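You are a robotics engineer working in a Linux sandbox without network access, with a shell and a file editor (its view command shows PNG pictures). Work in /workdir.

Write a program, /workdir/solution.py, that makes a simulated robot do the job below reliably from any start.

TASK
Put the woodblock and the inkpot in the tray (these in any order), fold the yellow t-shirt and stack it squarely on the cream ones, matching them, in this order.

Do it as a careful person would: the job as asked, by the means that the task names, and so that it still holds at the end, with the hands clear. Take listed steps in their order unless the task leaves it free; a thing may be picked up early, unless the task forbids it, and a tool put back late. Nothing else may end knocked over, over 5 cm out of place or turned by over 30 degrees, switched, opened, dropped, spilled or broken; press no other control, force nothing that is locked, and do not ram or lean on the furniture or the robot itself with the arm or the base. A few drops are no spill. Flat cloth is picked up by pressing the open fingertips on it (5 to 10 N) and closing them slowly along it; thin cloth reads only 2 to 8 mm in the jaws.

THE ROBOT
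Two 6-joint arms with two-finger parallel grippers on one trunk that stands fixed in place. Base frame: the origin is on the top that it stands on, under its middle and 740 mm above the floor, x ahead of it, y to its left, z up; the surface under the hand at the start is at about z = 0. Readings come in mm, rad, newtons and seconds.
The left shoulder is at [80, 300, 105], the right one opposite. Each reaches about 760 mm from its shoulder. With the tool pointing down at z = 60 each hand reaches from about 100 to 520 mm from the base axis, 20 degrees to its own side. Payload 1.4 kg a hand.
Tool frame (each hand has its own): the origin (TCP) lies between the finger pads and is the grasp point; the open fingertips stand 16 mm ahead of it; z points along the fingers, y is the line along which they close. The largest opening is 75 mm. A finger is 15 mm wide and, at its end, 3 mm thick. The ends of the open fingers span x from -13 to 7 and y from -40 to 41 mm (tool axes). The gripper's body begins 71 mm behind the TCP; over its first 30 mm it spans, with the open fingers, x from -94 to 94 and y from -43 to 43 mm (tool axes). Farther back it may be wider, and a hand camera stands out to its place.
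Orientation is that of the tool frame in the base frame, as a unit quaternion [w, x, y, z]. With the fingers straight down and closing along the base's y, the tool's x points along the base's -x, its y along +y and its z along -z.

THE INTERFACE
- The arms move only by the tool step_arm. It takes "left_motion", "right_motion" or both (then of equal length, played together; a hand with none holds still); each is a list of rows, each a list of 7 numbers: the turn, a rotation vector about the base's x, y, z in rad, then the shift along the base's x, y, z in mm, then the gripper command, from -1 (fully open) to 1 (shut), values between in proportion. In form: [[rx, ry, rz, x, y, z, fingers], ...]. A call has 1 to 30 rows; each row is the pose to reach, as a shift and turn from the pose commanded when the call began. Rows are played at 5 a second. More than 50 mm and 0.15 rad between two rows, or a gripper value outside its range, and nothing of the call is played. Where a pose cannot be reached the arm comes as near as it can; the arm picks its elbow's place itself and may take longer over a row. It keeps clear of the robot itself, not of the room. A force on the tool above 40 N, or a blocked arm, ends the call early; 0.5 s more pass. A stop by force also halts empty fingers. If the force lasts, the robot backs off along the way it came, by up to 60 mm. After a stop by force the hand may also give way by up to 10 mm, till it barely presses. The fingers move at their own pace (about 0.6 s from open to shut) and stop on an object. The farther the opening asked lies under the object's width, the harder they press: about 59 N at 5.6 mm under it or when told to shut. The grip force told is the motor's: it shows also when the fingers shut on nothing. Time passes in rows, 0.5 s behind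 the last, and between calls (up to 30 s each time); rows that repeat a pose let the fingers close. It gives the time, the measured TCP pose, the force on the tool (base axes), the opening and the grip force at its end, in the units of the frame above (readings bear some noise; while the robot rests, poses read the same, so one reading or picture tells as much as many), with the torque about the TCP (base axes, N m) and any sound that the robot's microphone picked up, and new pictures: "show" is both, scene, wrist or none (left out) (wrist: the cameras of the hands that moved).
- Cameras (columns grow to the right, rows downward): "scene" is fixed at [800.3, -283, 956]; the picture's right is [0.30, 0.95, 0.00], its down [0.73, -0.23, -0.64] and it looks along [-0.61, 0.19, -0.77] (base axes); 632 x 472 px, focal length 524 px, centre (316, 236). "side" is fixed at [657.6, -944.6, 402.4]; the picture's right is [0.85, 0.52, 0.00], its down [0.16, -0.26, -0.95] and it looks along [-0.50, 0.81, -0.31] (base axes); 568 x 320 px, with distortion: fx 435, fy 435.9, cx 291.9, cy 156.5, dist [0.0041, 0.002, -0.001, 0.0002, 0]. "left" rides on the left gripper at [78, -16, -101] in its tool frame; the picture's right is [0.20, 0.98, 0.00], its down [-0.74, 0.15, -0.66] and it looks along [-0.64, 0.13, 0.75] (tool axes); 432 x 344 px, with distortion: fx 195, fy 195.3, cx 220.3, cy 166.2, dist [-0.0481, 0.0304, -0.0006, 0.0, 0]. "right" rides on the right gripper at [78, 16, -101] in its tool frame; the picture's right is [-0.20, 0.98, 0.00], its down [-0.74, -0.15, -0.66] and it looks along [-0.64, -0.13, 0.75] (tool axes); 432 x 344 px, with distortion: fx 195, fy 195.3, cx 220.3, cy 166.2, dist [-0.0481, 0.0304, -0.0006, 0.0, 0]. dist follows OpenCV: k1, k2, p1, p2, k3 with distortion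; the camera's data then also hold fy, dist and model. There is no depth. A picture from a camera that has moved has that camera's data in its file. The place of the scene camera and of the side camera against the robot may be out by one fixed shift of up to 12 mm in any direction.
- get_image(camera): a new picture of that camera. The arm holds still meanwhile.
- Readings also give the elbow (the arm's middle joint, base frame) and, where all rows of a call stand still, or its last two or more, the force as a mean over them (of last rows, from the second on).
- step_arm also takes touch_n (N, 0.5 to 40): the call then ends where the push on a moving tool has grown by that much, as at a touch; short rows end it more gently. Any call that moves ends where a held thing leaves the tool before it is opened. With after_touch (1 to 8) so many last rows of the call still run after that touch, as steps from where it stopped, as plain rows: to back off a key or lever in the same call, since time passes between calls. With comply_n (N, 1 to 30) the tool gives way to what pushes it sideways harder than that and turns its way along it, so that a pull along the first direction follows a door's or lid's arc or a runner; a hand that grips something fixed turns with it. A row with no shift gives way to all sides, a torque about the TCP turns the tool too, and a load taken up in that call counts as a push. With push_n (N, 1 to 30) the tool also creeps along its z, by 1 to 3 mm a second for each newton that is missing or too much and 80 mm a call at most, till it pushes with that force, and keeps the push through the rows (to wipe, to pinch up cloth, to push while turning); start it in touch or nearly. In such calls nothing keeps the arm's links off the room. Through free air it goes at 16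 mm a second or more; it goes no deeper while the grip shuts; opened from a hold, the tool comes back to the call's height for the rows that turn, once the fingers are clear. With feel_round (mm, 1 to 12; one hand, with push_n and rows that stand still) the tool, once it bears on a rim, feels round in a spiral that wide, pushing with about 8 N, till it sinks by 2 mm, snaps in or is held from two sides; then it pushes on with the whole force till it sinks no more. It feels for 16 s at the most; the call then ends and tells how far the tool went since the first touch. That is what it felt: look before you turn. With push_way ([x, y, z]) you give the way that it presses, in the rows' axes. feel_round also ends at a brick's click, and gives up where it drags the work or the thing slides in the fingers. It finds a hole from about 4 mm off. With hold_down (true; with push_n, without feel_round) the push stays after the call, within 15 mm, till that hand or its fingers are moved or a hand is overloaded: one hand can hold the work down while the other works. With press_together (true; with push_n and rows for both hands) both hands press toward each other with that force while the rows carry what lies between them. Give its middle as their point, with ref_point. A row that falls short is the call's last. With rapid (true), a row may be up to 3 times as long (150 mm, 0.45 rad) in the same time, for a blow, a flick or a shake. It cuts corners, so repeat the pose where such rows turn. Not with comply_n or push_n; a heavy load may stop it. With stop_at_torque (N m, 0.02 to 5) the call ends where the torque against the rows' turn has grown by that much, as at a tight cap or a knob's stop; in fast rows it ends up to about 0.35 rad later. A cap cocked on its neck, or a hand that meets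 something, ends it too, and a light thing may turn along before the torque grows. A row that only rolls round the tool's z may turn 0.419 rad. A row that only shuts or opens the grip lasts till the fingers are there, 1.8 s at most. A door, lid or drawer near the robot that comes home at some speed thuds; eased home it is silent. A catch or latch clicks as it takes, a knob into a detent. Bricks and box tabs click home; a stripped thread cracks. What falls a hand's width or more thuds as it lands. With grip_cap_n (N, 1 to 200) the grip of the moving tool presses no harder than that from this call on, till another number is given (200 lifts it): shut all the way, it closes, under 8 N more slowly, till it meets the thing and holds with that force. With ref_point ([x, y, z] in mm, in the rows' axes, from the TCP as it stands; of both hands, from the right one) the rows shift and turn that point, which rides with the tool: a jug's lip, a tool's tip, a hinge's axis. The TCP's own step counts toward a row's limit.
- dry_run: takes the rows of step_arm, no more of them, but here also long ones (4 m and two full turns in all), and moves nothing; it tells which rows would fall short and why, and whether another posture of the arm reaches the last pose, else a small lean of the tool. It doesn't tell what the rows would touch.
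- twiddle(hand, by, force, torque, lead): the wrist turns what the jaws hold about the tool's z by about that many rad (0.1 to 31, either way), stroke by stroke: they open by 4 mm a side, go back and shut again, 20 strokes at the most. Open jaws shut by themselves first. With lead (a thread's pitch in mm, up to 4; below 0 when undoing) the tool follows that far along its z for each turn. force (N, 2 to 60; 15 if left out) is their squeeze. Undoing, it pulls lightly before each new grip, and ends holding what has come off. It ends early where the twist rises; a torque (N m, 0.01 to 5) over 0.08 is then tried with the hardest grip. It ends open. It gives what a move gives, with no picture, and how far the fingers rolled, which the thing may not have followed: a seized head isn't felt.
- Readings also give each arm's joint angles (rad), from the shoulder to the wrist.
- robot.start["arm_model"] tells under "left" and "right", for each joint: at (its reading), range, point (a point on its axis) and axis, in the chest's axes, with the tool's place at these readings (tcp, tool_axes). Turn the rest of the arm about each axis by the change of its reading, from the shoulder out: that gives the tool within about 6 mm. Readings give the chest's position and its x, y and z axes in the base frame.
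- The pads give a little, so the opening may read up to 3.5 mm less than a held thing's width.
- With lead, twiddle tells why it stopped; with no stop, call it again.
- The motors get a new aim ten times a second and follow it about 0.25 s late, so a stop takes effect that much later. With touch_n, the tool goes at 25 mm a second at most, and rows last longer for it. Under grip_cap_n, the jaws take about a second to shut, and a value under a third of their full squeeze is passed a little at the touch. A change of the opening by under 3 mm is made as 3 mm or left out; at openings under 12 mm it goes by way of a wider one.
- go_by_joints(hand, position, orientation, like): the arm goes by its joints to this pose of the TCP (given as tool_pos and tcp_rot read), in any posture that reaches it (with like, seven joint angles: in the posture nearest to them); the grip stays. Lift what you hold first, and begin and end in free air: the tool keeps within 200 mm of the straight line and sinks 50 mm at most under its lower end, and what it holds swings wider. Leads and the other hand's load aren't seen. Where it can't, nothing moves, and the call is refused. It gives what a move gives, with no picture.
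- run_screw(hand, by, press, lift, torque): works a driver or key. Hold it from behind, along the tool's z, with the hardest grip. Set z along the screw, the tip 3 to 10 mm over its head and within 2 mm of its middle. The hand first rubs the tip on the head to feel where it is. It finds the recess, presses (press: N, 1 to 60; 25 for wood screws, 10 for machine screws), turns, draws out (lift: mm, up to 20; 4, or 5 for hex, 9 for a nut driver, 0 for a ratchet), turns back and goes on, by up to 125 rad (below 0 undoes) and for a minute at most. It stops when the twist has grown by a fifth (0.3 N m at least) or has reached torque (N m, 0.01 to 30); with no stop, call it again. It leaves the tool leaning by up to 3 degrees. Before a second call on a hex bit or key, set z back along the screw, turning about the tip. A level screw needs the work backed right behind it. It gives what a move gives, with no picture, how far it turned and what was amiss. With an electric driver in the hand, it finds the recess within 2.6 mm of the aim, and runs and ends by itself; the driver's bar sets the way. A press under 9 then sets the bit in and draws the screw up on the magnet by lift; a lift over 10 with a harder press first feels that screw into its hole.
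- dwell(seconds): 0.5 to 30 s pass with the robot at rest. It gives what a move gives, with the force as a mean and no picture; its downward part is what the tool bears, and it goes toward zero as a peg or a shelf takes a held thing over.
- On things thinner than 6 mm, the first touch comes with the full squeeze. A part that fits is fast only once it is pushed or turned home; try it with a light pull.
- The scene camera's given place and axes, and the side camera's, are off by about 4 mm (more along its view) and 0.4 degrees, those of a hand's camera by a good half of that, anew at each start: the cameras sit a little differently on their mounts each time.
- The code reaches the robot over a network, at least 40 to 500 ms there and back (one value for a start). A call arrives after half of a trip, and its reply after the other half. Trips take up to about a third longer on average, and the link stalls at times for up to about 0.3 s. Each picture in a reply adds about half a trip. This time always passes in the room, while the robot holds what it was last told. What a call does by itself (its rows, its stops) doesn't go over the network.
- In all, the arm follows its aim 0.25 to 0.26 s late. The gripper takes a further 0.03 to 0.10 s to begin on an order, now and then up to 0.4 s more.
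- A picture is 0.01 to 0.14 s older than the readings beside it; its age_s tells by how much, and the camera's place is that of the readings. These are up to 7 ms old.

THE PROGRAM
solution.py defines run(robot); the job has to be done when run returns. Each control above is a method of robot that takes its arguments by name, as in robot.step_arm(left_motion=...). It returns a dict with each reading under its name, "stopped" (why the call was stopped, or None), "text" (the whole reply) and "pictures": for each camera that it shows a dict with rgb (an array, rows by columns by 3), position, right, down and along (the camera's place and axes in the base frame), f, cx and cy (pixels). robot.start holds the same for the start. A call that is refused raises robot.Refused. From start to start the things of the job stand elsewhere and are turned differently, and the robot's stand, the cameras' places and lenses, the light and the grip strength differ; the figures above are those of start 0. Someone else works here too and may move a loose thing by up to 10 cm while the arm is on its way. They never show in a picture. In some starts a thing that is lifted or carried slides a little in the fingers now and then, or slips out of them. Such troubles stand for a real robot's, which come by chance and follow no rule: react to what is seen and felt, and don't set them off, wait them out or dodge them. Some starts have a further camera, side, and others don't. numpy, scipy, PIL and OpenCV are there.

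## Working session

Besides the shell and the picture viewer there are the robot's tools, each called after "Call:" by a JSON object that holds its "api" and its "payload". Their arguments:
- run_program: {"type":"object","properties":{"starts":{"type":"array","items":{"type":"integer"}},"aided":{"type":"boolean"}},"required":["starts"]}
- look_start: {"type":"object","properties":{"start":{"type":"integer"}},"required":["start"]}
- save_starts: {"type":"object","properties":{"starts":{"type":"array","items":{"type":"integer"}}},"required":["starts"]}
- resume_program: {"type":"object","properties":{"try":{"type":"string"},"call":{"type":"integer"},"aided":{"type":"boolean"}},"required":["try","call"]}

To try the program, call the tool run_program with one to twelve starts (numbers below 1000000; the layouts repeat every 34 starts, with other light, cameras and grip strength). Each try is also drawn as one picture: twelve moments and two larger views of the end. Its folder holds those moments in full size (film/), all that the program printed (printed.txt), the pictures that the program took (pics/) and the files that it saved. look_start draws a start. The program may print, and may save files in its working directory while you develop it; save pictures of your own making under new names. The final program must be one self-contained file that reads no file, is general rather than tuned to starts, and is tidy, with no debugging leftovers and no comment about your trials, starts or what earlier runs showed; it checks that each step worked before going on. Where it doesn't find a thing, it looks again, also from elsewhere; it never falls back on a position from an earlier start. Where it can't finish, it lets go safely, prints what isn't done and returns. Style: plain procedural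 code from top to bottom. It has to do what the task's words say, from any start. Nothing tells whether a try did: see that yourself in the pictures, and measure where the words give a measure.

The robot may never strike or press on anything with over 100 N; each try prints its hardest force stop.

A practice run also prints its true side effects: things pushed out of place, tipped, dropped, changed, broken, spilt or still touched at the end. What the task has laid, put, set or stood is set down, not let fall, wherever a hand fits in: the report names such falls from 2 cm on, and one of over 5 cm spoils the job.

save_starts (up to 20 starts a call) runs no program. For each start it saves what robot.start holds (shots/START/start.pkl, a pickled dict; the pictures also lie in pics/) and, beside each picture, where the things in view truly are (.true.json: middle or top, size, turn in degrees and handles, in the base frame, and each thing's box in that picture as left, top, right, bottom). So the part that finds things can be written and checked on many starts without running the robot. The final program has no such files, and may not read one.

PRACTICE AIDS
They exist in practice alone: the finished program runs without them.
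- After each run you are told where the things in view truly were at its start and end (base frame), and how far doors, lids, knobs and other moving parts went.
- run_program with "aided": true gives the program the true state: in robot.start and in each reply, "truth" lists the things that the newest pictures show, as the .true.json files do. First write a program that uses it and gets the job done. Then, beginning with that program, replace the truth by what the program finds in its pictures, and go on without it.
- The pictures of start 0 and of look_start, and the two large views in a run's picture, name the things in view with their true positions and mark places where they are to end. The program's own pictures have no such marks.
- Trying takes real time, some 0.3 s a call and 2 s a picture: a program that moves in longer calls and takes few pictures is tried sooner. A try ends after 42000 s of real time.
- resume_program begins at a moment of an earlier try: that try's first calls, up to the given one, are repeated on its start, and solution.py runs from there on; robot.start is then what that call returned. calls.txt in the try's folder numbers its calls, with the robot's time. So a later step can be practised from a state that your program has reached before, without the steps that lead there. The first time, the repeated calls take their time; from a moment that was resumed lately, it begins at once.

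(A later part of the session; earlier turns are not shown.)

```bash
cd /workdir && cat src/a_arms.py src/c_hands.py src/f_run.py
```

```text
import cv2
import numpy as np
from scipy.spatial.transform import Rotation

# Lengths are in mm and angles in degrees, in the base frame.
HANDS = ("left", "right")
OTHER = {"left": "right", "right": "left"}
BASE = {"left": np.array([60.0, 300.0, 0.0]), "right": np.array([60.0, -300.0, 0.0])}
DOWN = np.diag([-1.0, 1.0, -1.0])
TIP = 16.0
UPPER_ARM, FOREARM, WRIST, KNEE = 264.0, 252.3, 74.1, 0.24
WRIST_TO_TIP = np.array([44.0, 0.0, 166.3 + TIP])
LIMITS = np.array([[-2.58, 2.58], [-1.536, 2.059], [0.035, 3.054],
                   [-1.536, 1.536], [-1.536, 1.536], [-2.059, 2.059]])
# Balls that cover a hand (tool axes, from the fingertips) and their radii; the arm's balls follow.
HAND_BALLS = np.array([[-3, 0, -18], [-24, 0, -56], [-20, -30, -98], [-20, 30, -98], [-68, -30, -98], [-68, 30, -98],
                       [-44, 0, -145], [-44, 0, -185], [80, 0, -120], [25, 0, -137]], float)
RADII = np.array([18, 34, 30, 30, 30, 30, 36, 42, 22, 16, 42, 44, 36, 36, 58, 66, 36, 36, 46], float)
LEANS, SWAYS = np.arange(-45.0, 106.0, 5.0), np.arange(-75.0, 76.0, 5.0)

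now = {}


class Trouble(Exception):
    """A step has failed in a way that trying again has not mended."""


# ---------------------------------------------------------------- geometry

def wrap(angle):
    return (angle + 180.0) % 360.0 - 180.0


def unit(heading):
    return np.array([np.cos(np.radians(heading)), np.sin(np.radians(heading))])


def heading_of(vector):
    return np.degrees(np.arctan2(vector[1], vector[0]))


def placed(frame, along, across):
    """The point so far along a frame's axis and so far to its left; a frame is (x, y, heading)."""
    return np.asarray(frame[:2]) + along * unit(frame[2]) + across * unit(frame[2] + 90)


def in_frame(frame, points):
    return (np.asarray(points)[..., :2] - frame[:2]) @ np.array([unit(frame[2]), unit(frame[2] + 90)]).T


def radial(hand, point):
    return heading_of(np.asarray(point[:2]) - BASE[hand][:2])


def attitude(yaw, lean, sway):
    """Tool axes. The fingers close along yaw + 90, lean toward yaw and sway toward yaw + 90."""
    lean, sway = np.broadcast_arrays(np.radians(lean), np.radians(sway))
    tilt = Rotation.from_rotvec(np.stack([sway, -lean, 0 * lean], -1).reshape(-1, 3)).as_matrix()
    turn = Rotation.from_rotvec([0, 0, np.radians(yaw)]).as_matrix()
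    return (turn @ tilt @ DOWN).reshape(lean.shape + (3, 3))


# ---------------------------------------------------------------- the arms

def tool_axes(hand):
    return Rotation.from_quat(np.roll(now[hand + "_tcp_rot"], -1)).as_matrix()


def tip_of(hand):
    return np.array(now[hand + "_tool_pos"]) + TIP * tool_axes(hand)[:, 2]


def attitude_of(hand):
    """Yaw, lean and sway of a hand as it stands."""
    axes = tool_axes(hand)
    pivot = np.cross([0, 0, -1], axes[:, 2])
    tilt = pivot * np.arccos(np.clip(-axes[2, 2], -1, 1)) / max(np.linalg.norm(pivot), 1e-9)
    yaw = heading_of(-Rotation.from_rotvec(-tilt).apply(axes[:, 0]))
    yaw = radial(hand, tip_of(hand)) + wrap(yaw - radial(hand, tip_of(hand)))
    return yaw, -np.degrees(tilt[:2] @ unit(yaw + 90)), np.degrees(tilt[:2] @ unit(yaw))


def arm_shape(hand, tip, axes):
    """For fingertips at tip with any number of attitudes: the strain of each, and the arm's balls."""
    wrist = tip - axes @ WRIST_TO_TIP - BASE[hand]
    swing = np.arctan2(wrist[..., 1], wrist[..., 0])
    c, s = np.cos(swing)[..., None], np.sin(swing)[..., None]
    ahead, aside = c * axes[..., 0, :] + s * axes[..., 1, :], c * axes[..., 1, :] - s * axes[..., 0, :]
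    pitch = np.arctan2(ahead[..., 2], axes[..., 2, 2])
    pitch = pitch + 2 * np.pi * (pitch < -1)
    r = np.hypot(wrist[..., 0], wrist[..., 1]) - 20 - WRIST * np.sin(pitch)
    z = wrist[..., 2] - 105 - WRIST * np.cos(pitch)
    span = np.hypot(r, z)
    bend = np.arccos(np.clip((span ** 2 - UPPER_ARM ** 2 - FOREARM ** 2) / (2 * UPPER_ARM * FOREARM), -1, 1))
    lift = np.arctan2(r, z) - np.arctan2(FOREARM * np.sin(bend), UPPER_ARM + FOREARM * np.cos(bend))
    joints = np.stack([swing, lift, bend + KNEE, pitch - lift - bend - KNEE, np.arcsin(np.clip(-aside[..., 2], -1, 1)),
                       np.arctan2(aside[..., 0], aside[..., 1])], -1)
    margin = np.minimum(joints - LIMITS[:, 0], LIMITS[:, 1] - joints).min(-1)
    elbow = UPPER_ARM * np.stack([np.sin(lift), np.cos(lift)], -1)
    knee = elbow - 55 * np.stack([np.cos(lift + bend + KNEE), -np.sin(lift + bend + KNEE)], -1)
    end = np.stack([r, z], -1)
    motor = end + np.stack([WRIST * np.sin(pitch) - 64 * np.cos(pitch), WRIST * np.cos(pitch) + 64 * np.sin(pitch)], -1)
    links = np.stack([motor, end, (2 * end + knee) / 3, (end + 2 * knee) / 3, knee, elbow, elbow * 0.68, elbow * 0.36,
                      elbow * 0], -2) + [20, 105]
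    links = np.stack([c * links[..., 0], s * links[..., 0], links[..., 1]], -1) + BASE[hand]
    balls = np.concatenate([tip + np.einsum("...ij,kj->...ki", axes, HAND_BALLS), links], -2)
    own = gap(balls[..., :10, :], RADII[:10], balls[..., -3:, :], RADII[-3:])
    pole = (np.hypot(balls[..., 0], balls[..., 1]) - RADII).min(-1) - 45
    floor = (balls[..., 2:, 2] - RADII[2:]).min(-1) - 45
    strain = (barrier(margin, 0.16, 0.03) + barrier(UPPER_ARM + FOREARM - span, 32, 6) + barrier(own, 45, 20)
              + barrier(pole, 20, 0) + barrier(floor, 15, -25) + barrier(np.hypot(wrist[..., 0], wrist[..., 1]), 100, 30))
    return strain, balls


def barrier(value, easy, hard):
    """A cost that is 0 from easy on, 1 at hard, and grows steeply beyond."""
    excess = np.maximum((easy - value) / (easy - hard), 0)
    return excess ** 2 + 10 * np.maximum(excess - 1, 0)


def gap(balls, radii, others, other_radii):
    square = ((balls ** 2).sum(-1)[..., None] + (others ** 2).sum(-1)[..., None, :]
              - 2 * balls @ np.swapaxes(others, -1, -2))
    return (np.sqrt(np.maximum(square, 0)) - radii[:, None] - other_radii).min((-1, -2))


def crowding(balls, others):
    return barrier(gap(balls, RADII, others, RADII), 45, 12)


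def balls_of(hand):
    return arm_shape(hand, tip_of(hand), tool_axes(hand))[1]


def grip_options(hand, point, yaws, wish=0):
    """Level attitudes at a point for these (yaw, cost), the easiest first: (cost, yaw, lean, balls)."""
    leans = np.arange(-30.0, 46.0, 5.0)
    options = []
    for yaw, cost in yaws:
        costs = cost + ((leans - wish) / 50) ** 2 + ((yaw - radial(hand, point)) / 150) ** 2
        for rise in (35, 0):
            strain, balls = arm_shape(hand, np.add(point, [0, 0, rise]), attitude(yaw, leans, 0))
            costs = costs + strain
        options += zip(costs, [yaw] * len(leans), leans, balls)
    return sorted(options, key=lambda option: option[0])[:80]


def yaws_for(hand, point, closing, slack):
    """The yaws that close the fingers along this heading, or within slack of it, each with its cost."""
    return [(radial(hand, point) + wrap(closing - 90 + half_turn + off - radial(hand, point)), (off / 25) ** 2)
            for half_turn in (0, 180) for off in np.arange(-slack, slack + 1, 5)]


def best_grips(options):
    """Of each hand's options, those that are easiest together: their cost, the yaws and the leans."""
    lists = list(options.values())
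    total = np.array([option[0] for option in lists[0]])
    if len(lists) == 2:
        first, second = (np.array([option[3] for option in each]) for each in lists)
        total = total[:, None] + [option[0] for option in lists[1]] + crowding(first[:, None], second)
    picks = {hand: options[hand][k] for hand, k in zip(options, np.unravel_index(total.argmin(), total.shape))}
    return total.min(), {hand: picks[hand][1] for hand in picks}, {hand: picks[hand][2] for hand in picks}


def easiest_leans(costs, first):
    """The smooth sequence of (lean, sway) from first on that has the least sum of the rows' costs."""
    total = costs[0] + ((LEANS[:, None] - first[0]) ** 2 + (SWAYS - first[1]) ** 2) / 150
    total[(abs(LEANS[:, None] - first[0]) > 18) | (abs(SWAYS - first[1]) > 18)] += 1e4
    steps = np.arange(-3, 4)
    effort = (steps[:, None] ** 2 + steps ** 2).ravel() / 12
    choices = []
    for cost in costs[1:]:
        near = np.lib.stride_tricks.sliding_window_view(np.pad(total, 3, constant_values=1e9), (7, 7))
        near = near.reshape(total.shape + (49,)) + effort
        choices.append(near.argmin(-1))
        total = near.min(-1) + cost
    cells = [np.unravel_index(total.argmin(), total.shape)]
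    for choice in reversed(choices):
        i, j = cells[-1]
        cells.append((i + choice[i, j] // 7 - 3, j + choice[i, j] % 7 - 3))
    return cells[::-1]


def sample_ways(ways, speed):
    """Rows (x, y, z, yaw, opening) through the waypoints, equally many for each hand."""
    rows = {hand: [np.array([*tip_of(hand), attitude_of(hand)[0], now["opening"][hand]])] for hand in ways}
    for k in range(max(len(way) for way in ways.values())):
        goals = {}
        for hand, way in ways.items():
            goals[hand] = rows[hand][-1].copy()
            given = way[min(k, len(way) - 1)]
            goals[hand][:len(given)] = given
        count = max(max(np.linalg.norm(goals[hand][:3] - rows[hand][-1][:3]) / (speed / 5),
                        abs(goals[hand][3] - rows[hand][-1][3]) / 15, 1) for hand in ways)
        for hand in ways:
            rows[hand] += list(np.linspace(rows[hand][-1], goals[hand], int(np.ceil(count - 0.2)) + 1)[1:])
    return {hand: np.array(rows[hand][1:]) for hand in ways}


def plan(ways, speed, leans):
    """Rows (tip, axes, opening) for each hand, leant so as to reach and to keep clear of the other arm."""
    rows = sample_ways(ways, speed)
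    spare = max([np.ceil(max(abs(attitude_of(hand)[1] - lean), abs(attitude_of(hand)[2])) / 15) - len(rows[hand])
                 for hand, lean in leans.items()] + [0])
    axes, costs, balls, chosen = {}, {}, {}, {}
    for hand in ways:
        rows[hand] = np.vstack([rows[hand][:1]] * int(spare) + [rows[hand]])
        wish = ((LEANS[:, None] - leans.get(hand, 0)) ** 2 + SWAYS ** 2) / 90 ** 2
        axes[hand] = np.array([attitude(row[3], LEANS[:, None], SWAYS) for row in rows[hand]])
        strains, balls[hand] = zip(*[arm_shape(hand, row[:3], each) for row, each in zip(rows[hand], axes[hand])])
        costs[hand] = np.array(strains) + wish
        if len(ways) == 2 and not any(now["opening"].values()):
            # Fingers that tilt along the line between the hands twist the cloth that they carry.
            line = unit(heading_of(rows["left"][-1] - rows["right"][-1]))
            costs[hand] += (axes[hand][..., :2, 2] @ line / 0.7) ** 2
        if hand in leans:
            costs[hand][-1] += 1e3 * (wish > 1e-6)
    count = len(rows[hand])
    taken = {hand: [balls_of(hand)] * count for hand in HANDS if hand not in ways}
    for hand in list(ways) * len(ways):
        crowd = [crowding(mine, others) for mine, others in zip(balls[hand], taken.get(OTHER[hand], []))]
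        total = costs[hand] + (np.array(crowd) if crowd else 0)
        chosen[hand] = easiest_leans(total, attitude_of(hand)[1:])
        taken[hand] = [each[cell] for each, cell in zip(balls[hand], chosen[hand])]
        now.setdefault("strain", {})[hand] = [round(float(each[cell]), 1) for each, cell in zip(total, chosen[hand])]
    return {hand: [(row[:3], each[cell], row[4]) for row, each, cell in zip(rows[hand], axes[hand], chosen[hand])]
            for hand in ways}


def play(rows, **options):
    """Runs rows (tip, axes, opening) as shifts from where the hands stand."""
    count = len(next(iter(rows.values())))
    for first in range(0, count, 30):
        call = dict(options)
        if first + 30 < count:
            call.pop("show", None)
        for hand in rows:
            here, facing = np.array(now[hand + "_tool_pos"]), tool_axes(hand)
            motion = [[*Rotation.from_matrix(axes @ facing.T).as_rotvec(), *(tip - TIP * axes[:, 2] - here),
                       1 - opening / 37.5] for tip, axes, opening in rows[hand][first:first + 30]]
            call[hand + "_motion"] = np.array(motion).tolist()
            now["opening"][hand] = rows[hand][first:first + 30][-1][2]
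        if "push_n" not in call and "touch_n" not in call:
            call["rapid"] = True
        now.update({"pictures": {}} | now["robot"].step_arm(**call))
        if now["stopped"] or "out of reach" in now["text"]:
            return


def soften(rows):
    """The rows, with more put in wherever a turn between two of them would be too long for the arm."""
    last = {hand: (tip_of(hand), tool_axes(hand)) for hand in rows}
    result = {hand: [] for hand in rows}
    for step in zip(*rows.values()):
        turns = {hand: Rotation.from_matrix(row[1] @ last[hand][1].T).as_rotvec() for hand, row in zip(rows, step)}
        parts = 1 + int(max(np.linalg.norm(turn) for turn in turns.values()) / 0.44)
        for hand, (tip, axes, opening) in zip(rows, step):
            for share in np.arange(1, parts + 1) / parts:
                result[hand].append((last[hand][0] + share * (tip - last[hand][0]),
                                     Rotation.from_rotvec(share * turns[hand]).as_matrix() @ last[hand][1], opening))
            last[hand] = (tip, axes)
    return result


def move(ways, speed=350, leans=None, wait=0, **options):
    """Takes the fingertips through waypoints (x, y, z[, yaw[, opening]]); a hand in leans ends level with that lean."""
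    for _ in range(2):
        rows = soften(plan(ways, speed, leans or {}))
        play({hand: rows[hand] + rows[hand][-1:] * wait for hand in rows}, **options)
        if "meet the other arm" not in now["text"] or not all(now["opening"].values()):
            return
        play({hand: [(tip_of(hand) + [0, 60 * outward, 25], tool_axes(hand), now["opening"][hand])]
              for hand, outward in zip(HANDS, (1, -1))})


# ---------------------------------------------------------------- moves of the hands

TRAVEL, HOVER = 140.0, 36.0


def here(hand):
    return np.array([*tip_of(hand), attitude_of(hand)[0]])


def holds(hand):
    return now["opening"][hand] == 0 and now[hand + "_grip_width"] > 0.5


def swing(hand, goal, yaw, opening):
    """Waypoints up to the height of travel and round the arm's base to goal."""
    start = here(hand)
    start[2] = max(start[2], TRAVEL)
    polar = [(np.linalg.norm(point[:2] - BASE[hand][:2]), radial(hand, point), point[2], roll - radial(hand, point))
             for point, roll in ((start, start[3]), (np.asarray(goal), yaw))]
    return [start] + [(*(BASE[hand][:2] + r * unit(heading)), z, heading + roll, opening)
                      for r, heading, z, roll in np.linspace(*polar, 4)[1:]]


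def hidden(balls, points):
    """Which of the points an arm hides from the scene camera."""
    rays = points - now["scene"]["position"]
    rays /= np.linalg.norm(rays, axis=1, keepdims=True)
    centres = balls - now["scene"]["position"]
    return ((centres ** 2).sum(1) - (rays @ centres.T) ** 2 < (RADII + 15) ** 2).any(1)


def parking(hand, points):
    """Waypoints to the nearest place where an arm hides least of these points."""
    options = []
    for heading in range(-105, 61, 15) if hand == "right" else range(-30, 61, 15):
        for reach in (220, 380) if heading <= 30 else (220,):
            tip = np.array([*(BASE[hand][:2] + reach * unit(heading)), 170])
            strain, balls = arm_shape(hand, tip, attitude(heading, 10, 0))
            cost = hidden(balls, points).mean() + np.linalg.norm(tip - tip_of(hand)) / 8000
            options.append((cost + strain / 10 + (abs(tip[1]) < 140), heading, *tip))
    _, heading, *tip = min(options)
    return swing(hand, tip, heading, now["opening"][hand])


def clear_view(frame, length, width, z):
    """The scene camera's picture of a rectangle, taken with the arms out of the way; of two if one will not do."""
    points = at_height([placed(frame, a * length, b * width) for a in np.linspace(-0.5, 0.5, 9)
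                        for b in np.linspace(-0.5, 0.5, 9)], z)
    views = []
    while len(views) < 2 and len(points) > 4:
        move({hand: parking(hand, points) for hand in HANDS}, 600, show="scene")
        views.append(look("scene"))
        points = points[hidden(balls_of("left"), points) | hidden(balls_of("right"), points)]
    first, last = views[0], views[-1]
    return first | {key: np.where(first["free"], first[key], last[key]) for key in ("warm", "golden", "bright", "free")}


def let_go(hands, opening=30):
    """Opens the fingers and draws them back and up; a tilted hand rises so that its lower finger does not dig in."""
    rows = {}
    for hand in hands:
        tip, axes, width = tip_of(hand), tool_axes(hand), now[hand + "_grip_width"]
        lift = (opening - width) / 2 * abs(axes[2, 1])
        rows[hand] = [(tip - back * axes[:, 2] + [0, 0, rise + lift], axes, width + share * (opening - width))
                      for back, rise, share in ((0, 0, 0.6), (0, 0, 1), (12, 3, 1), (25, 20, 1))]
    play(rows, show="wrist")


def giving_way(ways):
    """The ways, and one for the other hand: if it holds cloth, it stays and may tilt; else it steps aside if near."""
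    for hand, outward in zip(HANDS, (1, -1)):
        if hand not in ways and holds(hand):
            return ways | {hand: [tip_of(hand)]}
        if hand not in ways:
            edge = max(outward * point[1] for point in ways[OTHER[hand]]) + 260
            if outward * tip_of(hand)[1] < edge:
                return ways | {hand: swing(hand, (290, outward * max(edge + 30, 300), 170), 0, now["opening"][hand])}
    return ways


def hover(points, yaws, z, opening, wish=0):
    """Brings open hands just over their points, each with the easiest of its yaws; returns their leans."""
    _, yaws, leans = best_grips({hand: grip_options(hand, (*points[hand], z), yaws[hand], wish) for hand in points})
    ways = {hand: swing(hand, (*point, 110 + z / 2), yaws[hand], opening) + [(*point, z + HOVER)]
            for hand, point in points.items()}
    move(giving_way(ways), 500, leans, wait=1, show="wrist")
    return leans


def pinch(points, z, leans, opening, widths, force, nudges):
    """Presses the open fingertips on the cloth and shuts them.

    A hand that holds less or more than widths tries again, shifted by the first or the second of its nudges.
    """
    for tries_left in (2, 1, 0):
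        aims = {}
        for hand, point in points.items():
            # A leaning hand slides forward as it presses.
            aim = point - leans[hand] / 4 * unit(here(hand)[3])
            aims[hand] = [(*aim, max(tip_of(hand)[2], z + 25), here(hand)[3], opening), (*aim, z + 7)]
        move(giving_way(aims), 100, {hand: leans[hand] for hand in points}, show="wrist")
        play({hand: [(tip_of(hand), tool_axes(hand), share * opening) for share in (1, 1, 1, 0.6, 0.25, 0)]
              for hand in points}, push_n=force, push_way=[0, 0, -1], show="wrist")
        held = {hand: now[hand + "_grip_width"] for hand in points}
        now.setdefault("notes", []).append(("held", held))
        points = {hand: point + nudges[hand][int(held[hand] > widths[1])] for hand, point in points.items()
                  if held[hand] < 1.5 or tries_left and not widths[0] <= held[hand] <= widths[1]}
        if not points:
            return
        let_go(points, opening)
        force = 10
    raise Trouble("the fingers do not get hold of the shirt")


def carry(ways, speed, **options):
    """Moves hands that hold the shirt, and makes sure that they still do."""
    move(ways, speed, **options)
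    if not all(holds(hand) or now["opening"][hand] > 0 for hand in ways):
        raise Trouble("the shirt has slipped out of the fingers")


def together(frame, places, yaws, path):
    """Waypoints for hands at their places in a frame, as that is taken through (along, across, height)."""
    return {hand: [(*placed(frame, along + a, across + b), z, yaws[hand]) for a, b, z in path]
            for hand, (along, across) in places.items()}


# ---------------------------------------------------------------- the job

def survey(y):
    """Looks over the board, which is expected at y. Returns the frames of the tray and the pile."""
    now["overview"] = clear_view((330, y + 60, 0), 380, 420, 30)
    tray = find("tray", now["overview"])
    tray = locate("tray", (200, y, 0), 200, 300) if tray is None else tray
    pile = find("pile", now["overview"], placed(tray, 190, 0), 150)
    return tray, locate("pile", (*placed(tray, 190, 0), 0), 300, 300) if pile is None else pile


def slide_board(tray, goal):
    """Pushes the board sideways by its edge till the tray on it stands level with goal."""
    for _ in range(3):
        distance = in_frame(tray, goal)[1]
        if abs(distance) < 20:
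            return
        way = np.sign(distance)
        start, end = (placed(tray, 122, across - way * BOARD_WIDTH / 2) for across in (-45 * way, distance))
        leans = hover({"left": start}, {"left": [(tray[2] - 90 * way, 0)]}, 0, 75, -20)
        move({"left": [(*start, 7)]}, 100, leans)
        tips = np.linspace(tip_of("left"), (*end, tip_of("left")[2]), int(abs(distance) / 14) + 4)
        play({"left": [(tip, tool_axes("left"), 75) for tip in (tips[0], *tips, tips[-1])]}, push_n=4, push_way=[0, 0, -1], show="both")
        let_go(["left"], 75)
        tray = locate("tray", (*goal[:2], tray[2]), 140, 320)
        now.setdefault("notes", []).append(("slid", distance, in_frame(tray, goal)))
    if abs(in_frame(tray, goal)[1]) > 35:
        raise Trouble("the board does not slide to its place")


def stack_shirt(tray, pile):
    """Folds the shirt onto the pile; if that lies too far from the right arm, the board is moved over and back."""
    lack = FAR - reach_across(pile, -35, PILE_TOP + 162)
    if lack < 0:
        return fold_shirt(pile)
    nearer = placed(tray, 0, -lack - 60)
    slide_board(tray, nearer)
    moved, pile = survey(nearer[1])
    try:
        fold_shirt(pile)
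    finally:
        slide_board(moved + now["scene shift"], tray + now["scene shift"])


def run(robot):
    now.update(robot.start, robot=robot, scene=robot.start["pictures"]["scene"], opening=dict.fromkeys(HANDS, 75.0))
    now["table"] = {name: table_hues(robot.start["pictures"][name]) for name in ("scene", *HANDS)}
    now["scene shift"] = np.zeros(3)
    left_to_do = ["put the inkpot in the tray", "put the woodblock in the tray", "fold and stack the shirt"]
    try:
        glimpse = find("tray", look("scene"))
        tray, pile = survey(60 if glimpse is None else glimpse[1])
        for name in SLOT:
            tray = stow(name, tray, pile)
            left_to_do.pop(0)
        play({"left": [(tip_of("left") + [0, 0, 10], tool_axes("left"), 60)]}, grip_cap_n=200)
        stack_shirt(*survey(tray[1]))
        left_to_do.pop(0)
    except (Trouble, robot.Refused) as trouble:
        print(f"Stopped: {trouble}. Not done: {'; '.join(left_to_do)}.")
```

```bash
cd /workdir && cat src/b_eyes.py src/d_things.py; cat dev/var.py dev/spy.py; ls dev; ls -d runs/* tries/* 2>/dev/null | tail; ls
```

```text
# ---------------------------------------------------------------- seeing

CELL = 2.0
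CORNER = np.array([0.0, -840.0])
GRID = np.stack(np.meshgrid(np.arange(0, 680, CELL), np.arange(-840, 760, CELL), indexing="ij"), -1)
SQUARE = np.array([[-0.5, -0.5], [0.5, -0.5], [0.5, 0.5], [-0.5, 0.5]])
PILE_TOP, PILE_LENGTH, PILE_WIDTH, BOARD_WIDTH, TRAY_FLOOR = 48.0, 229.0, 189.0, 220.0, 10.0
PILE_OUTLINE = np.array([[-98, -55], [-86, -89], [103, -80], [108, 0], [103, 80], [-86, 89], [-98, 55]], float)
# Each rigid thing's outline in its own frame, and the heights of its foot and its top.
SHAPES = {"tray": (SQUARE * [85, 180], 6.0, 28.0),
          "pile": (PILE_OUTLINE, PILE_TOP, PILE_TOP),
          "pile's corner": (PILE_OUTLINE, 10.0, PILE_TOP),
          "inkpot": (21 * unit(np.arange(0, 360, 20)).T, 0.0, 40.0),
          "woodblock": (SQUARE * [48, 36], 0.0, 20.0)}
# The shirt's upper edge: how far it lies below the neck's points, at these distances from its middle.
EDGE_ACROSS, EDGE_BELOW = [0, 25, 40, 54, 67, 100, 140], [13, 12, 8, 0, 10, 29, 45]


def project(camera, points):
    """Pixels of points, and their depths."""
    rays = np.asarray(points, float) - camera["position"]
    depth = rays @ camera["along"]
    x, y = (rays @ camera[axis] / np.maximum(depth, 1.0) for axis in ("right", "down"))
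    x, y = np.clip(x, -3, 3), np.clip(y, -3, 3)
    if camera.get("dist") is not None:
        k1, k2, p1, p2, k3 = camera["dist"]
        r = np.minimum(x * x + y * y, 3.0)
        scale = 1 + r * (k1 + r * (k2 + r * k3))
        x, y = (x * scale + 2 * p1 * x * y + p2 * (r + 2 * x * x), y * scale + p1 * (r + 2 * y * y) + 2 * p2 * x * y)
    pixels = np.stack([camera["f"] * x + camera["cx"], camera.get("fy", camera["f"]) * y + camera["cy"]], -1)
    return pixels, depth


def at_height(points, z):
    points = np.asarray(points, float)
    return np.concatenate([points, np.broadcast_to(z, points.shape[:-1])[..., None]], -1)


def from_above(camera, image, z, grid=GRID):
    """An image of the camera's, drawn onto a level grid at height z; 0 where the camera does not look."""
    pixels, depth = project(camera, at_height(grid, z))
    pixels = np.where(depth[..., None] > 1, pixels, -9).astype(np.float32)
    return cv2.remap(image.astype(np.float32), pixels[..., 0], pixels[..., 1], cv2.INTER_LINEAR)


def read_map(image, points):
    """The values of a map at points on the table."""
    cells = ((np.asarray(points) - CORNER) / CELL).astype(np.float32)
    flat = cells.reshape(-1, 2)
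    flat = np.pad(flat, ((0, -len(flat) % 256), (0, 0))).reshape(-1, 256, 2)
    values = cv2.remap(image.astype(np.float32), flat[..., 1], flat[..., 0], cv2.INTER_LINEAR)
    return values.ravel()[:cells.size // 2].reshape(cells.shape[:-1])


def shadow_of(camera, balls, margin):
    """The pixels that these balls of an arm cover."""
    mask = np.zeros(camera["rgb"].shape[:2], np.uint8)
    pixels, depths = project(camera, balls)
    for pixel, depth, radius in zip(pixels, depths, RADII):
        if depth > radius:
            cv2.circle(mask, tuple(pixel.astype(int)), int(camera["f"] * (radius + margin) / depth), 1, -1)
    return mask > 0


def own_fingers(camera, hand):
    """The pixels of a hand's camera that show the hand itself."""
    mask = np.zeros(camera["rgb"].shape[:2], np.uint8)
    half = now[hand + "_grip_width"] / 2
    parts = [[(x, side * (half + y), z) for x, y, z in
              ((6, -1, 1), (6, 5, 1), (-13, -1, 1), (-13, 5, 1), (-80, -1, -80), (-80, 27, -80),
               (-2, -1, -80), (-2, 27, -75), (-2, 25, -62))] for side in (-1, 1)]
    parts.append([(x, y, z) for x in (-4, -90) for y in (-58, 58) for z in (-84, -150)])
    for part in parts:
        pixels = project(camera, tip_of(hand) + np.array(part) @ tool_axes(hand).T)[0]
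        cv2.fillConvexPoly(mask, cv2.convexHull(pixels.astype(np.int32)), 1)
    return cv2.dilate(mask, np.ones((7, 7), np.uint8)) > 0


def hues(camera):
    """A picture's colours as logarithms: red over green, green over blue, and green."""
    red, green, blue = np.moveaxis(np.log(cv2.GaussianBlur(camera["rgb"].astype(np.float32), (0, 0), 0.7) + 4), 2, 0)
    return np.stack([red - green, green - blue, green], -1)


def table_hues(camera):
    """The colour of the bare table in this camera, against which all other colours are judged."""
    samples = from_above(camera, hues(camera), 0.0, GRID[50:235:3, 210:720:3]).reshape(-1, 3)
    return np.median(samples[(abs(samples[:, :2] - [-0.03, 0.12]).max(1) < 0.2) & (samples[:, 2] > 4.3)], 0)


def look(name):
    """The newest picture of a camera, with its colours and the pixels that the arms leave free."""
    pictures = now.get("pictures") or {}
    camera = dict(pictures[name] if name in pictures else now["robot"].get_image(camera=name)["pictures"][name])
    camera["position"] = camera["position"] + now["scene shift"] * (name == "scene")
    camera["warm"], camera["golden"], camera["bright"] = np.moveaxis(hues(camera) - now["table"][name], 2, 0)
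    covered = [own_fingers(camera, hand) if hand == name else shadow_of(camera, balls_of(hand), 12) for hand in HANDS]
    camera["free"] = ~(covered[0] | covered[1])
    return camera


def likeness(camera, name):
    """+1 where a picture has this thing's colour, -1 where it has another, 0 where something is in the way."""
    warm, golden, bright = camera["warm"], camera["golden"], camera["bright"]
    margins = {"tray": (-golden - 0.24, -warm - 0.05),
               "pile": ((bright - 0.25) / 2, 0.11 - golden),
               "pile's corner": (2 * (warm - 0.02), 0.16 - golden, golden + 0.16),
               "inkpot": (golden / 2 - warm - 0.12, golden + 0.06, -warm - 0.06),
               "woodblock": ((warm + golden - 0.18) / 2, warm + 0.08, golden - warm + 0.09),
               "shirt": (golden - 0.37, golden - 1.3 * warm - 0.14)}[name]
    score = np.clip(np.min(margins, 0) / 0.06, -1, 1)
    cover = {"tray": "inkpot", "pile": "shirt"}.get(name)
    clear = camera["free"] & (likeness(camera, cover) <= 0) if cover else camera["free"]
    return np.where(clear, score, np.maximum(score, 0) * (name != "pile"))


def fit_shape(camera, score, name, guess, lift):
    """The frame near guess in which a thing's silhouette best covers its colour, and the goodness of that fit."""
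    outline, foot, top = SHAPES[name]
    size = np.linalg.norm(outline, axis=1).max()
    cell = size / 70
    steps = np.arange(-130, 131) * cell
    seen = from_above(camera, score, top + lift, guess[:2] + np.stack(np.meshgrid(steps, steps, indexing="ij"), -1))
    eye = np.asarray(camera["position"])
    shrink = (eye[2] - top - lift) / (eye[2] - foot - lift)

    def masks(frame):
        corners = np.array([placed(frame, *corner) for corner in outline])
        for points in (corners, np.vstack([corners, eye[:2] + shrink * (corners - eye[:2])])):
            cells = np.round(16 * ((points - guess[:2])[:, ::-1] / cell + 130)).astype(np.int32)
            yield cv2.fillConvexPoly(np.zeros(seen.shape, np.uint8), cv2.convexHull(cells), 1, shift=4)

    on_top, on_sides = np.minimum(seen, 0) * 0.7, np.maximum(seen, 0.3 * seen)

    def cover(frame):
        return sum(cv2.mean(values, mask)[0] * cv2.countNonZero(mask)
                   for values, mask in zip((on_top, on_sides), masks(frame)))

    turns = {"woodblock": range(0, 180, 30), "tray": (-20, 0, 20), "pile": (-20, 0, 20)}.get(name, [0])
    frames = [np.add(guess, [0, 0, turn]) for turn in turns]
    moves = np.vstack([np.zeros(3), np.eye(3), -np.eye(3)]) * [1, 1, 70 / size * (name not in ("inkpot", "pile's corner"))]
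    for step in np.repeat([8, 4, 2, 1], 5) * cell:
        frames = [max(frame + step * moves, key=cover) for frame in frames]
        frames = sorted(frames, key=cover)[-1 if step < 5 * cell else 0:]
    face, whole = masks(frames[-1])
    ring = cv2.dilate(whole, np.ones((41, 41))) - cv2.dilate(whole, np.ones((11, 11)))
    return frames[-1], cv2.mean(np.maximum(seen, 0), face)[0] - 2 * cv2.mean(np.maximum(seen, 0), ring)[0]


def find(name, camera, near=(330, 200), within=560, lift=0.0, misses=()):
    """The frame of a rigid thing that this picture shows near a place, or None; misses were tried in vain."""
    outline, _, top = SHAPES[name]
    score = likeness(camera, name)
    seen = np.maximum(from_above(camera, score, top + lift), 0)
    width = np.ptp(outline, axis=0).mean() / CELL
    response = cv2.blur(seen, (int(width),) * 2) - cv2.blur(seen, (int(2.5 * width),) * 2)
    response[np.linalg.norm(GRID - near[:2], axis=-1) > within] = 0
    fits = [(None, 0.35 if name == "tray" else 0.55)]
    for _ in range(3):
        peak = np.unravel_index(response.argmax(), response.shape)
        if response[peak] > 0.2:
            frame, goodness = fit_shape(camera, score, name, np.append(GRID[peak], 0), lift)
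            fits.append((frame, goodness - 0.2 * sum(np.linalg.norm(frame[:2] - miss[:2]) < 40 for miss in misses)))
        response[np.linalg.norm(GRID - GRID[peak], axis=-1) < 1.2 * width * CELL] = 0
    now.setdefault("fits", []).append((name, [round(fit[1], 2) for fit in fits[1:]]))
    return max(fits, key=lambda fit: fit[1])[0]


def pile_beside(hand, pile):
    """The pile's frame as told by its corner next to a hand's fingertips, where the hand's tilt matters least."""
    camera = look(hand)
    circle = project(camera, at_height(tip_of(hand)[:2] + 70 * unit(np.arange(0, 360, 10)).T, PILE_TOP))[0]
    near = cv2.fillConvexPoly(np.zeros(camera["free"].shape, np.uint8), circle.astype(np.int32), 1) * camera["free"]
    return fit_shape(camera, likeness(camera, "pile's corner") * near, "pile's corner", pile, 0)[0]


def shirt_map(camera, z):
    """The yellow shirt from above: +1 on it (its print too), -1 beside it, 0 where that is not seen."""
    steep = np.linalg.norm(GRID - camera["position"][:2], axis=-1) < 2.2 * (camera["position"][2] - z)
    seen = from_above(camera, likeness(camera, "shirt"), z) * steep
    yellow = cv2.morphologyEx((seen > 0.1).astype(np.uint8), cv2.MORPH_OPEN, np.ones((3, 3)))
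    # The shirt is the largest yellow patch, with those that only a finger or an arm parts from it.
    covered = from_above(camera, ~camera["free"], z) * cv2.dilate(yellow, np.ones((31, 31))) > 0
    labels = cv2.connectedComponents(cv2.dilate(yellow | covered, np.ones((3, 3))))[1] * yellow
    patch = yellow * (labels == np.bincount(labels.ravel(), yellow.ravel()).argmax()) * (yellow.sum() > 150)
    cv2.drawContours(patch, cv2.findContours(patch, cv2.RETR_EXTERNAL, cv2.CHAIN_APPROX_NONE)[0], -1, 1, -1)
    core, near = cv2.erode(patch, np.ones((3, 3))) > 0, cv2.dilate(patch, np.ones((5, 5))) > 0
    return np.where(core, 1, np.where(near, seen, -abs(seen))).astype(np.float32)


def distance_to_edge(shirt):
    """Signed distance to the shirt's edge, positive outside."""
    inside = (shirt > 0).astype(np.uint8)
    outward, inward = (np.minimum(cv2.distanceTransform(mask, cv2.DIST_L2, 5), 99) for mask in (1 - inside, inside))
    return CELL * (outward - inward + inside - 0.5)


def find_collar(shirt, guess, doubt, half, buried):
    """The misfit and the frame of the shirt's upper edge (between the neck's points, down the body) near a guess.

    buried is the misfit of a piece of that edge that has more cloth beyond it.
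    """
    across = np.linspace(-half, half, 45)
    line = np.stack([np.interp(abs(across), EDGE_ACROSS, EDGE_BELOW), across], -1)
    weights = np.interp(abs(across), [70, 132], [1, 0.5])
    # The back of the neck may lie lower than it does on a flat shirt.
    leeway = np.interp(abs(across), [20, 50], [0.3, 1])
    distance = distance_to_edge(shirt)

    def misfit(frames):
        along = unit(frames[:, 2]).T[:, None]
        points = frames[:, None, :2] + line[:, :1] * along + line[:, 1:] * along[..., ::-1] * [-1, 1]
        beyond, outside = read_map(shirt, points - 9 * along), read_map(distance, points)
        errors = np.where(abs(beyond) < 0.05, 3, np.minimum(np.maximum(-outside, outside * leeway), 9))
        return np.where(beyond > 0.5, buried, errors) @ weights / weights.sum()

    steps = np.stack(np.meshgrid(*[np.linspace(-1, 1, 25)] * 3), -1).reshape(-1, 3)
    frames = guess + steps * doubt
    for spread in (0.12, 0.02):
        costs = misfit(frames) + 0.6 * (((frames - guess) / doubt) ** 2).sum(1)
        frames = frames[costs.argmin()] + steps[::7] * spread * doubt
    return misfit(frames).min(), frames[misfit(frames).argmin()]


def edge_along(shirt, start, heading, length):
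    """How far from start, going along heading, the shirt is first seen; nan where its edge is hidden."""
    steps = np.arange(0.0, length)
    values = read_map(shirt, start + steps[:, None] * unit(heading))
    first = np.argmax(values > 0.1)
    return steps[first] - 0.5 if first > 4 and values[first - 4] < -0.3 else np.nan


def end_of(shirt, heading, radius, near=None):
    """The middle of the cloth within radius of the shirt's farthest point along heading, or None."""
    points = GRID[shirt > 0]
    if near is not None:
        points = points[np.linalg.norm(points - near[:2], axis=1) < 70]
    if len(points) < 100:
        return None
    tip = points[np.argsort(points @ unit(heading))[-6:]].mean(0)
    return points[np.linalg.norm(points - tip, axis=1) < radius].mean(0)


def inside_edge(shirt, point, inward, inset, doubt):
    """The point so far inside the shirt's edge, on the line through a point near it; that point if no edge is seen."""
    depth = edge_along(shirt, point - (inset + doubt + 5) * unit(inward), inward, 2 * doubt + 5)
    return point if np.isnan(depth) else point + (depth - doubt - 5) * unit(inward)


# ---------------------------------------------------------------- the things that go in the tray

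GRIP_HEIGHT = {"inkpot": 15.0, "woodblock": 5.0}
LIFT = {"inkpot": 54.0, "woodblock": 49.0}
SLOT = {"inkpot": -40.0, "woodblock": 40.0}


def locate(name, frame, length, width, misses=()):
    """Finds a thing in or near a rectangle: with the scene camera, else with the left hand's from several places."""
    found = find(name, clear_view(frame, length, width, 20), misses=misses)
    for y in frame[1] + np.array([0, -150, 150]):
        if found is None:
            spot = (330, np.clip(y, -50, 600), 230)
            move({"left": swing("left", spot, radial("left", spot), 75)}, 500, wait=1, show="wrist")
            found = find(name, look("left"), tip_of("left"), 330, misses=misses)
    if found is None:
        raise Trouble(f"the {name} is nowhere to be seen")
    return found


def grip_for(name, frame):
    """The easiest yaw and lean for the left hand to take a thing with; a block rather by its narrow way."""
    if name == "inkpot":
        yaws = yaws_for("left", frame, radial("left", frame) + 90, 40)
    else:
        yaws = yaws_for("left", frame, frame[2] + 90, 0) + [(yaw, 0.6) for yaw, _ in yaws_for("left", frame, frame[2], 0)]
    return grip_options("left", (*frame[:2], GRIP_HEIGHT[name]), yaws)[0][1:3]


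def pick_up(name, frame):
    """Closes in on a thing under the left hand's camera and grips it. Tells whether it holds it."""
    yaw, lean = grip_for(name, frame)
    way, height = swing("left", (*frame[:2], TRAVEL), yaw, 75), 62.0
    aside = {"right": swing("right", (280, -330, 170), 0, 75)} if tip_of("right")[1] > -280 else {}
    for _ in range(6):
        move(aside | {"left": way + [(*frame[:2], height, yaw)]}, 500, {"left": lean}, wait=1, show="wrist")
        aside = {}
        seen = find(name, look("left"), tip_of("left"), 130)
        if seen is None:
            return False
        askew = 0 if name == "inkpot" else wrap(2 * (seen[2] - frame[2])) / 2
        steady = np.linalg.norm(seen[:2] - frame[:2]) < (35 if height > 30 else 10) and abs(askew) < 12
        if steady and height < 30:
            play({"left": [(tip_of("left"), tool_axes("left"), 0)] * 2}, grip_cap_n=40)
            return 28 < now["left_grip_width"] < 54
        frame = seen
        if steady:
            yaw += askew
            way, height = [(*frame[:2], 55, yaw)], GRIP_HEIGHT[name]
        else:
            yaw, lean = grip_for(name, frame)
            way, height = [(*tip_of("left")[:2], 75), (*frame[:2], 75, yaw)], 62.0
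    return False


def set_down(name, tray, pile):
    """Carries what the left hand holds low over the table into the tray. Returns the tray as that hand sees it."""
    start, held_lean = tip_of("left"), attitude_of("left")[1]
    corner = placed(tray, 15, max(140, in_frame(tray, placed(pile, -PILE_LENGTH / 2, PILE_WIDTH / 2))[1] + 56))
    low = start[2] + 25
    way = [(*start[:2], low - 12), (*start[:2], low), (*(corner + 0.25 * (start[:2] - corner)), low)]
    for _ in range(3):
        slot = placed(tray, 0, SLOT[name])
        options = grip_options("left", (*slot, start[2] + 30), yaws_for("left", slot, tray[2] + 90, 10))
        _, yaw, lean, _ = min(options, key=lambda option: option[0] + ((option[2] - held_lean) / 25) ** 2)
        high = start[2] + LIFT[name] + 24 * abs(np.sin(np.radians(lean - held_lean)))
        way += [(*corner, high, yaw)] if way else []
        move({"left": way + [(*slot, high, yaw)]}, 160, {"left": lean}, wait=1, show="wrist")
        if now["left_grip_width"] < 20:
            return None
        seen = find("tray", look("left"), tip_of("left"), 160)
        if seen is None:
            break
        steady, tray, way = np.linalg.norm(seen[:2] - tray[:2]) < 35, seen, []
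        if steady:
            slot = placed(tray, 0, SLOT[name])
            move({"left": [(*slot, high), (*slot, high - LIFT[name] + TRAY_FLOOR)]}, 80, {"left": lean}, wait=1, show="wrist")
            let_go(["left"], now["left_grip_width"] + 13)
            return tray
    move({"left": [(*corner, high), (*start[:2], low), start]}, 160, {"left": held_lean}, wait=1)
    return None


def stow(name, tray, pile):
    """Puts a thing in the tray. Returns the tray's frame as the left hand sees it."""
    misses = []
    beside = np.array([*placed(pile, 0, 230), pile[2]])
    frame = find(name, now["overview"])
    for _ in range(6):
        if frame is None:
            frame = locate(name, beside, 340, 260, misses)
        seen = set_down(name, tray, pile) if pick_up(name, frame) else None
        if seen is None and now["opening"]["left"] > 0:
            misses.append(frame)
        if seen is None:
            let_go(["left"], 75)
            tray = locate("tray", tray, 140, 240)
        elif find(name, look("left"), placed(seen, 0, SLOT[name]), 35, TRAY_FLOOR) is not None:
            return seen
        frame = None
    raise Trouble(f"the {name} could not be put in the tray")
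def before(spy):
    global ATTEMPTS
    VAR['k']=layout();ATTEMPTS=1
_pat=pat;_flaws=flaws
def pat(pile):
    now['robot'].get_image(camera='scene');side_look();report('laid');_pat(pile)
def flaws(pile):
    w=_flaws(pile);side_look();report('end');views(pile)
    return w


# ---------------------------------------------------------------- practice logger
import pickle,time,os,sys
LOG=[];TRUTH={};TAG=['start'];VAR={}
class Spy:
    def __init__(s,robot): s.r=robot;s.Refused=robot.Refused;s.start=s.keep(robot.start,None)
    def keep(s,r,args):
        for x in r.get('truth') or []:
            n=x['name']
            if n=='tray' and 'top' in x: n='traytop'
            if n.startswith('folded'): n='cream%d'%(x['centre'][2]>30)
            TRUTH[n]=x
        q={k:v for k,v in r.items() if k!='pictures'};q['cams']={c:{k:v for k,v in p.items() if k!='rgb'} for c,p in (r.get('pictures') or {}).items()}
        if LOG: LOG[-1]['notes']=now.pop('notes',[])+now.pop('fits',[])
        LOG.append(dict(tag=TAG[0],args=args,r=q,wall=time.time(),strain=now.pop('strain',None),opening=dict(now.get('opening',{})),state={k:now[k] for k in('scene shift',) if k in now}))
        with open('log.pkl','wb') as f: pickle.dump(LOG,f)
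        if r.get('stopped') or 'out of reach' in r.get('text',''): print('STOP',TAG[0],r.get('stopped'),[l[:120] for l in r['text'].split('\n') if 'out of reach' in l])
        r={k:v for k,v in r.items() if k!='truth'};r.setdefault('pictures',{});return r
    def name(s):
        f=sys._getframe(2);ns=[]
        while f and f.f_code.co_name!='run': ns.append(f.f_code.co_name);f=f.f_back
        ns=[n for n in ns[::-1] if n not in('move','play','fold_shirt','stack_shirt','main','side_look')];TAG[0]='.'.join(ns[:1]+ns[1:][-1:])
    def step_arm(s,**k):
        s.name();r=s.keep(s.r.step_arm(**k),k)
        if k.get('show')=='scene' and not any(now['opening'].values()) and 'side' in s.start['pictures'] and VAR.get('side',1): s.keep(s.r.get_image(camera='side'),{})
        return r
    def get_image(s,**k): s.name();return s.keep(s.r.get_image(**k),k)
def note(*a): now.setdefault('notes',[]).append(a)
def say(*a): note(*a);print(*[np.round(x,1) if isinstance(x,(float,np.ndarray,np.floating)) else x for x in a])
def side_look():
    if 'side' in now['robot'].start['pictures']: now['robot'].get_image(camera='side')
main=run
def run(robot):
    spy=Spy(robot)
    try:
        if 'before' in globals(): before(spy)
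        main(spy)
        if 'after' in globals(): after()
    except Exception as e:
        import traceback;print('TROUBLE',repr(e)[:200],[t.lineno for t in traceback.extract_tb(e.__traceback__)])
    LOG[-1]['notes']=now.pop('notes',[])+now.pop('fits',[])
    with open('log.pkl','wb') as f: pickle.dump(LOG,f)
b.sh
b_eyes006.py
bench.txt
bs.py
build.sh
cloth.py
ctx.py
fake.py
fin.py
gaps.py
jit.py
kin.py
lab.py
lib0.py
lib1.py
mont.py
moved.py
notes.py
p1.py
p2.py
p_probe006.py
pair.sh
piles.py
probe006.py
r.sh
replay.py
sheet.py
sim.py
spy.py
src008
src010
src011
strip.py
t1.py
t10.py
t11.py
t12.py
t13.py
t14.py
t15.py
t16.py
t17.py
t18.py
t2.py
t3.py
t4.py
t5.py
t6.py
t7.py
t8.py
t9.py
two.sh
util.py
var.py
var_sight.py
wall.py
wr.py
runs/011_start180
runs/011_start190
runs/011_start193
runs/011_start195
runs/011_start197
runs/011_start198
runs/011_start199
runs/011_start200
runs/011_start201
runs/011_start202
dev
pics
runs
shots
solution.py
src
start0
truths.txt
```

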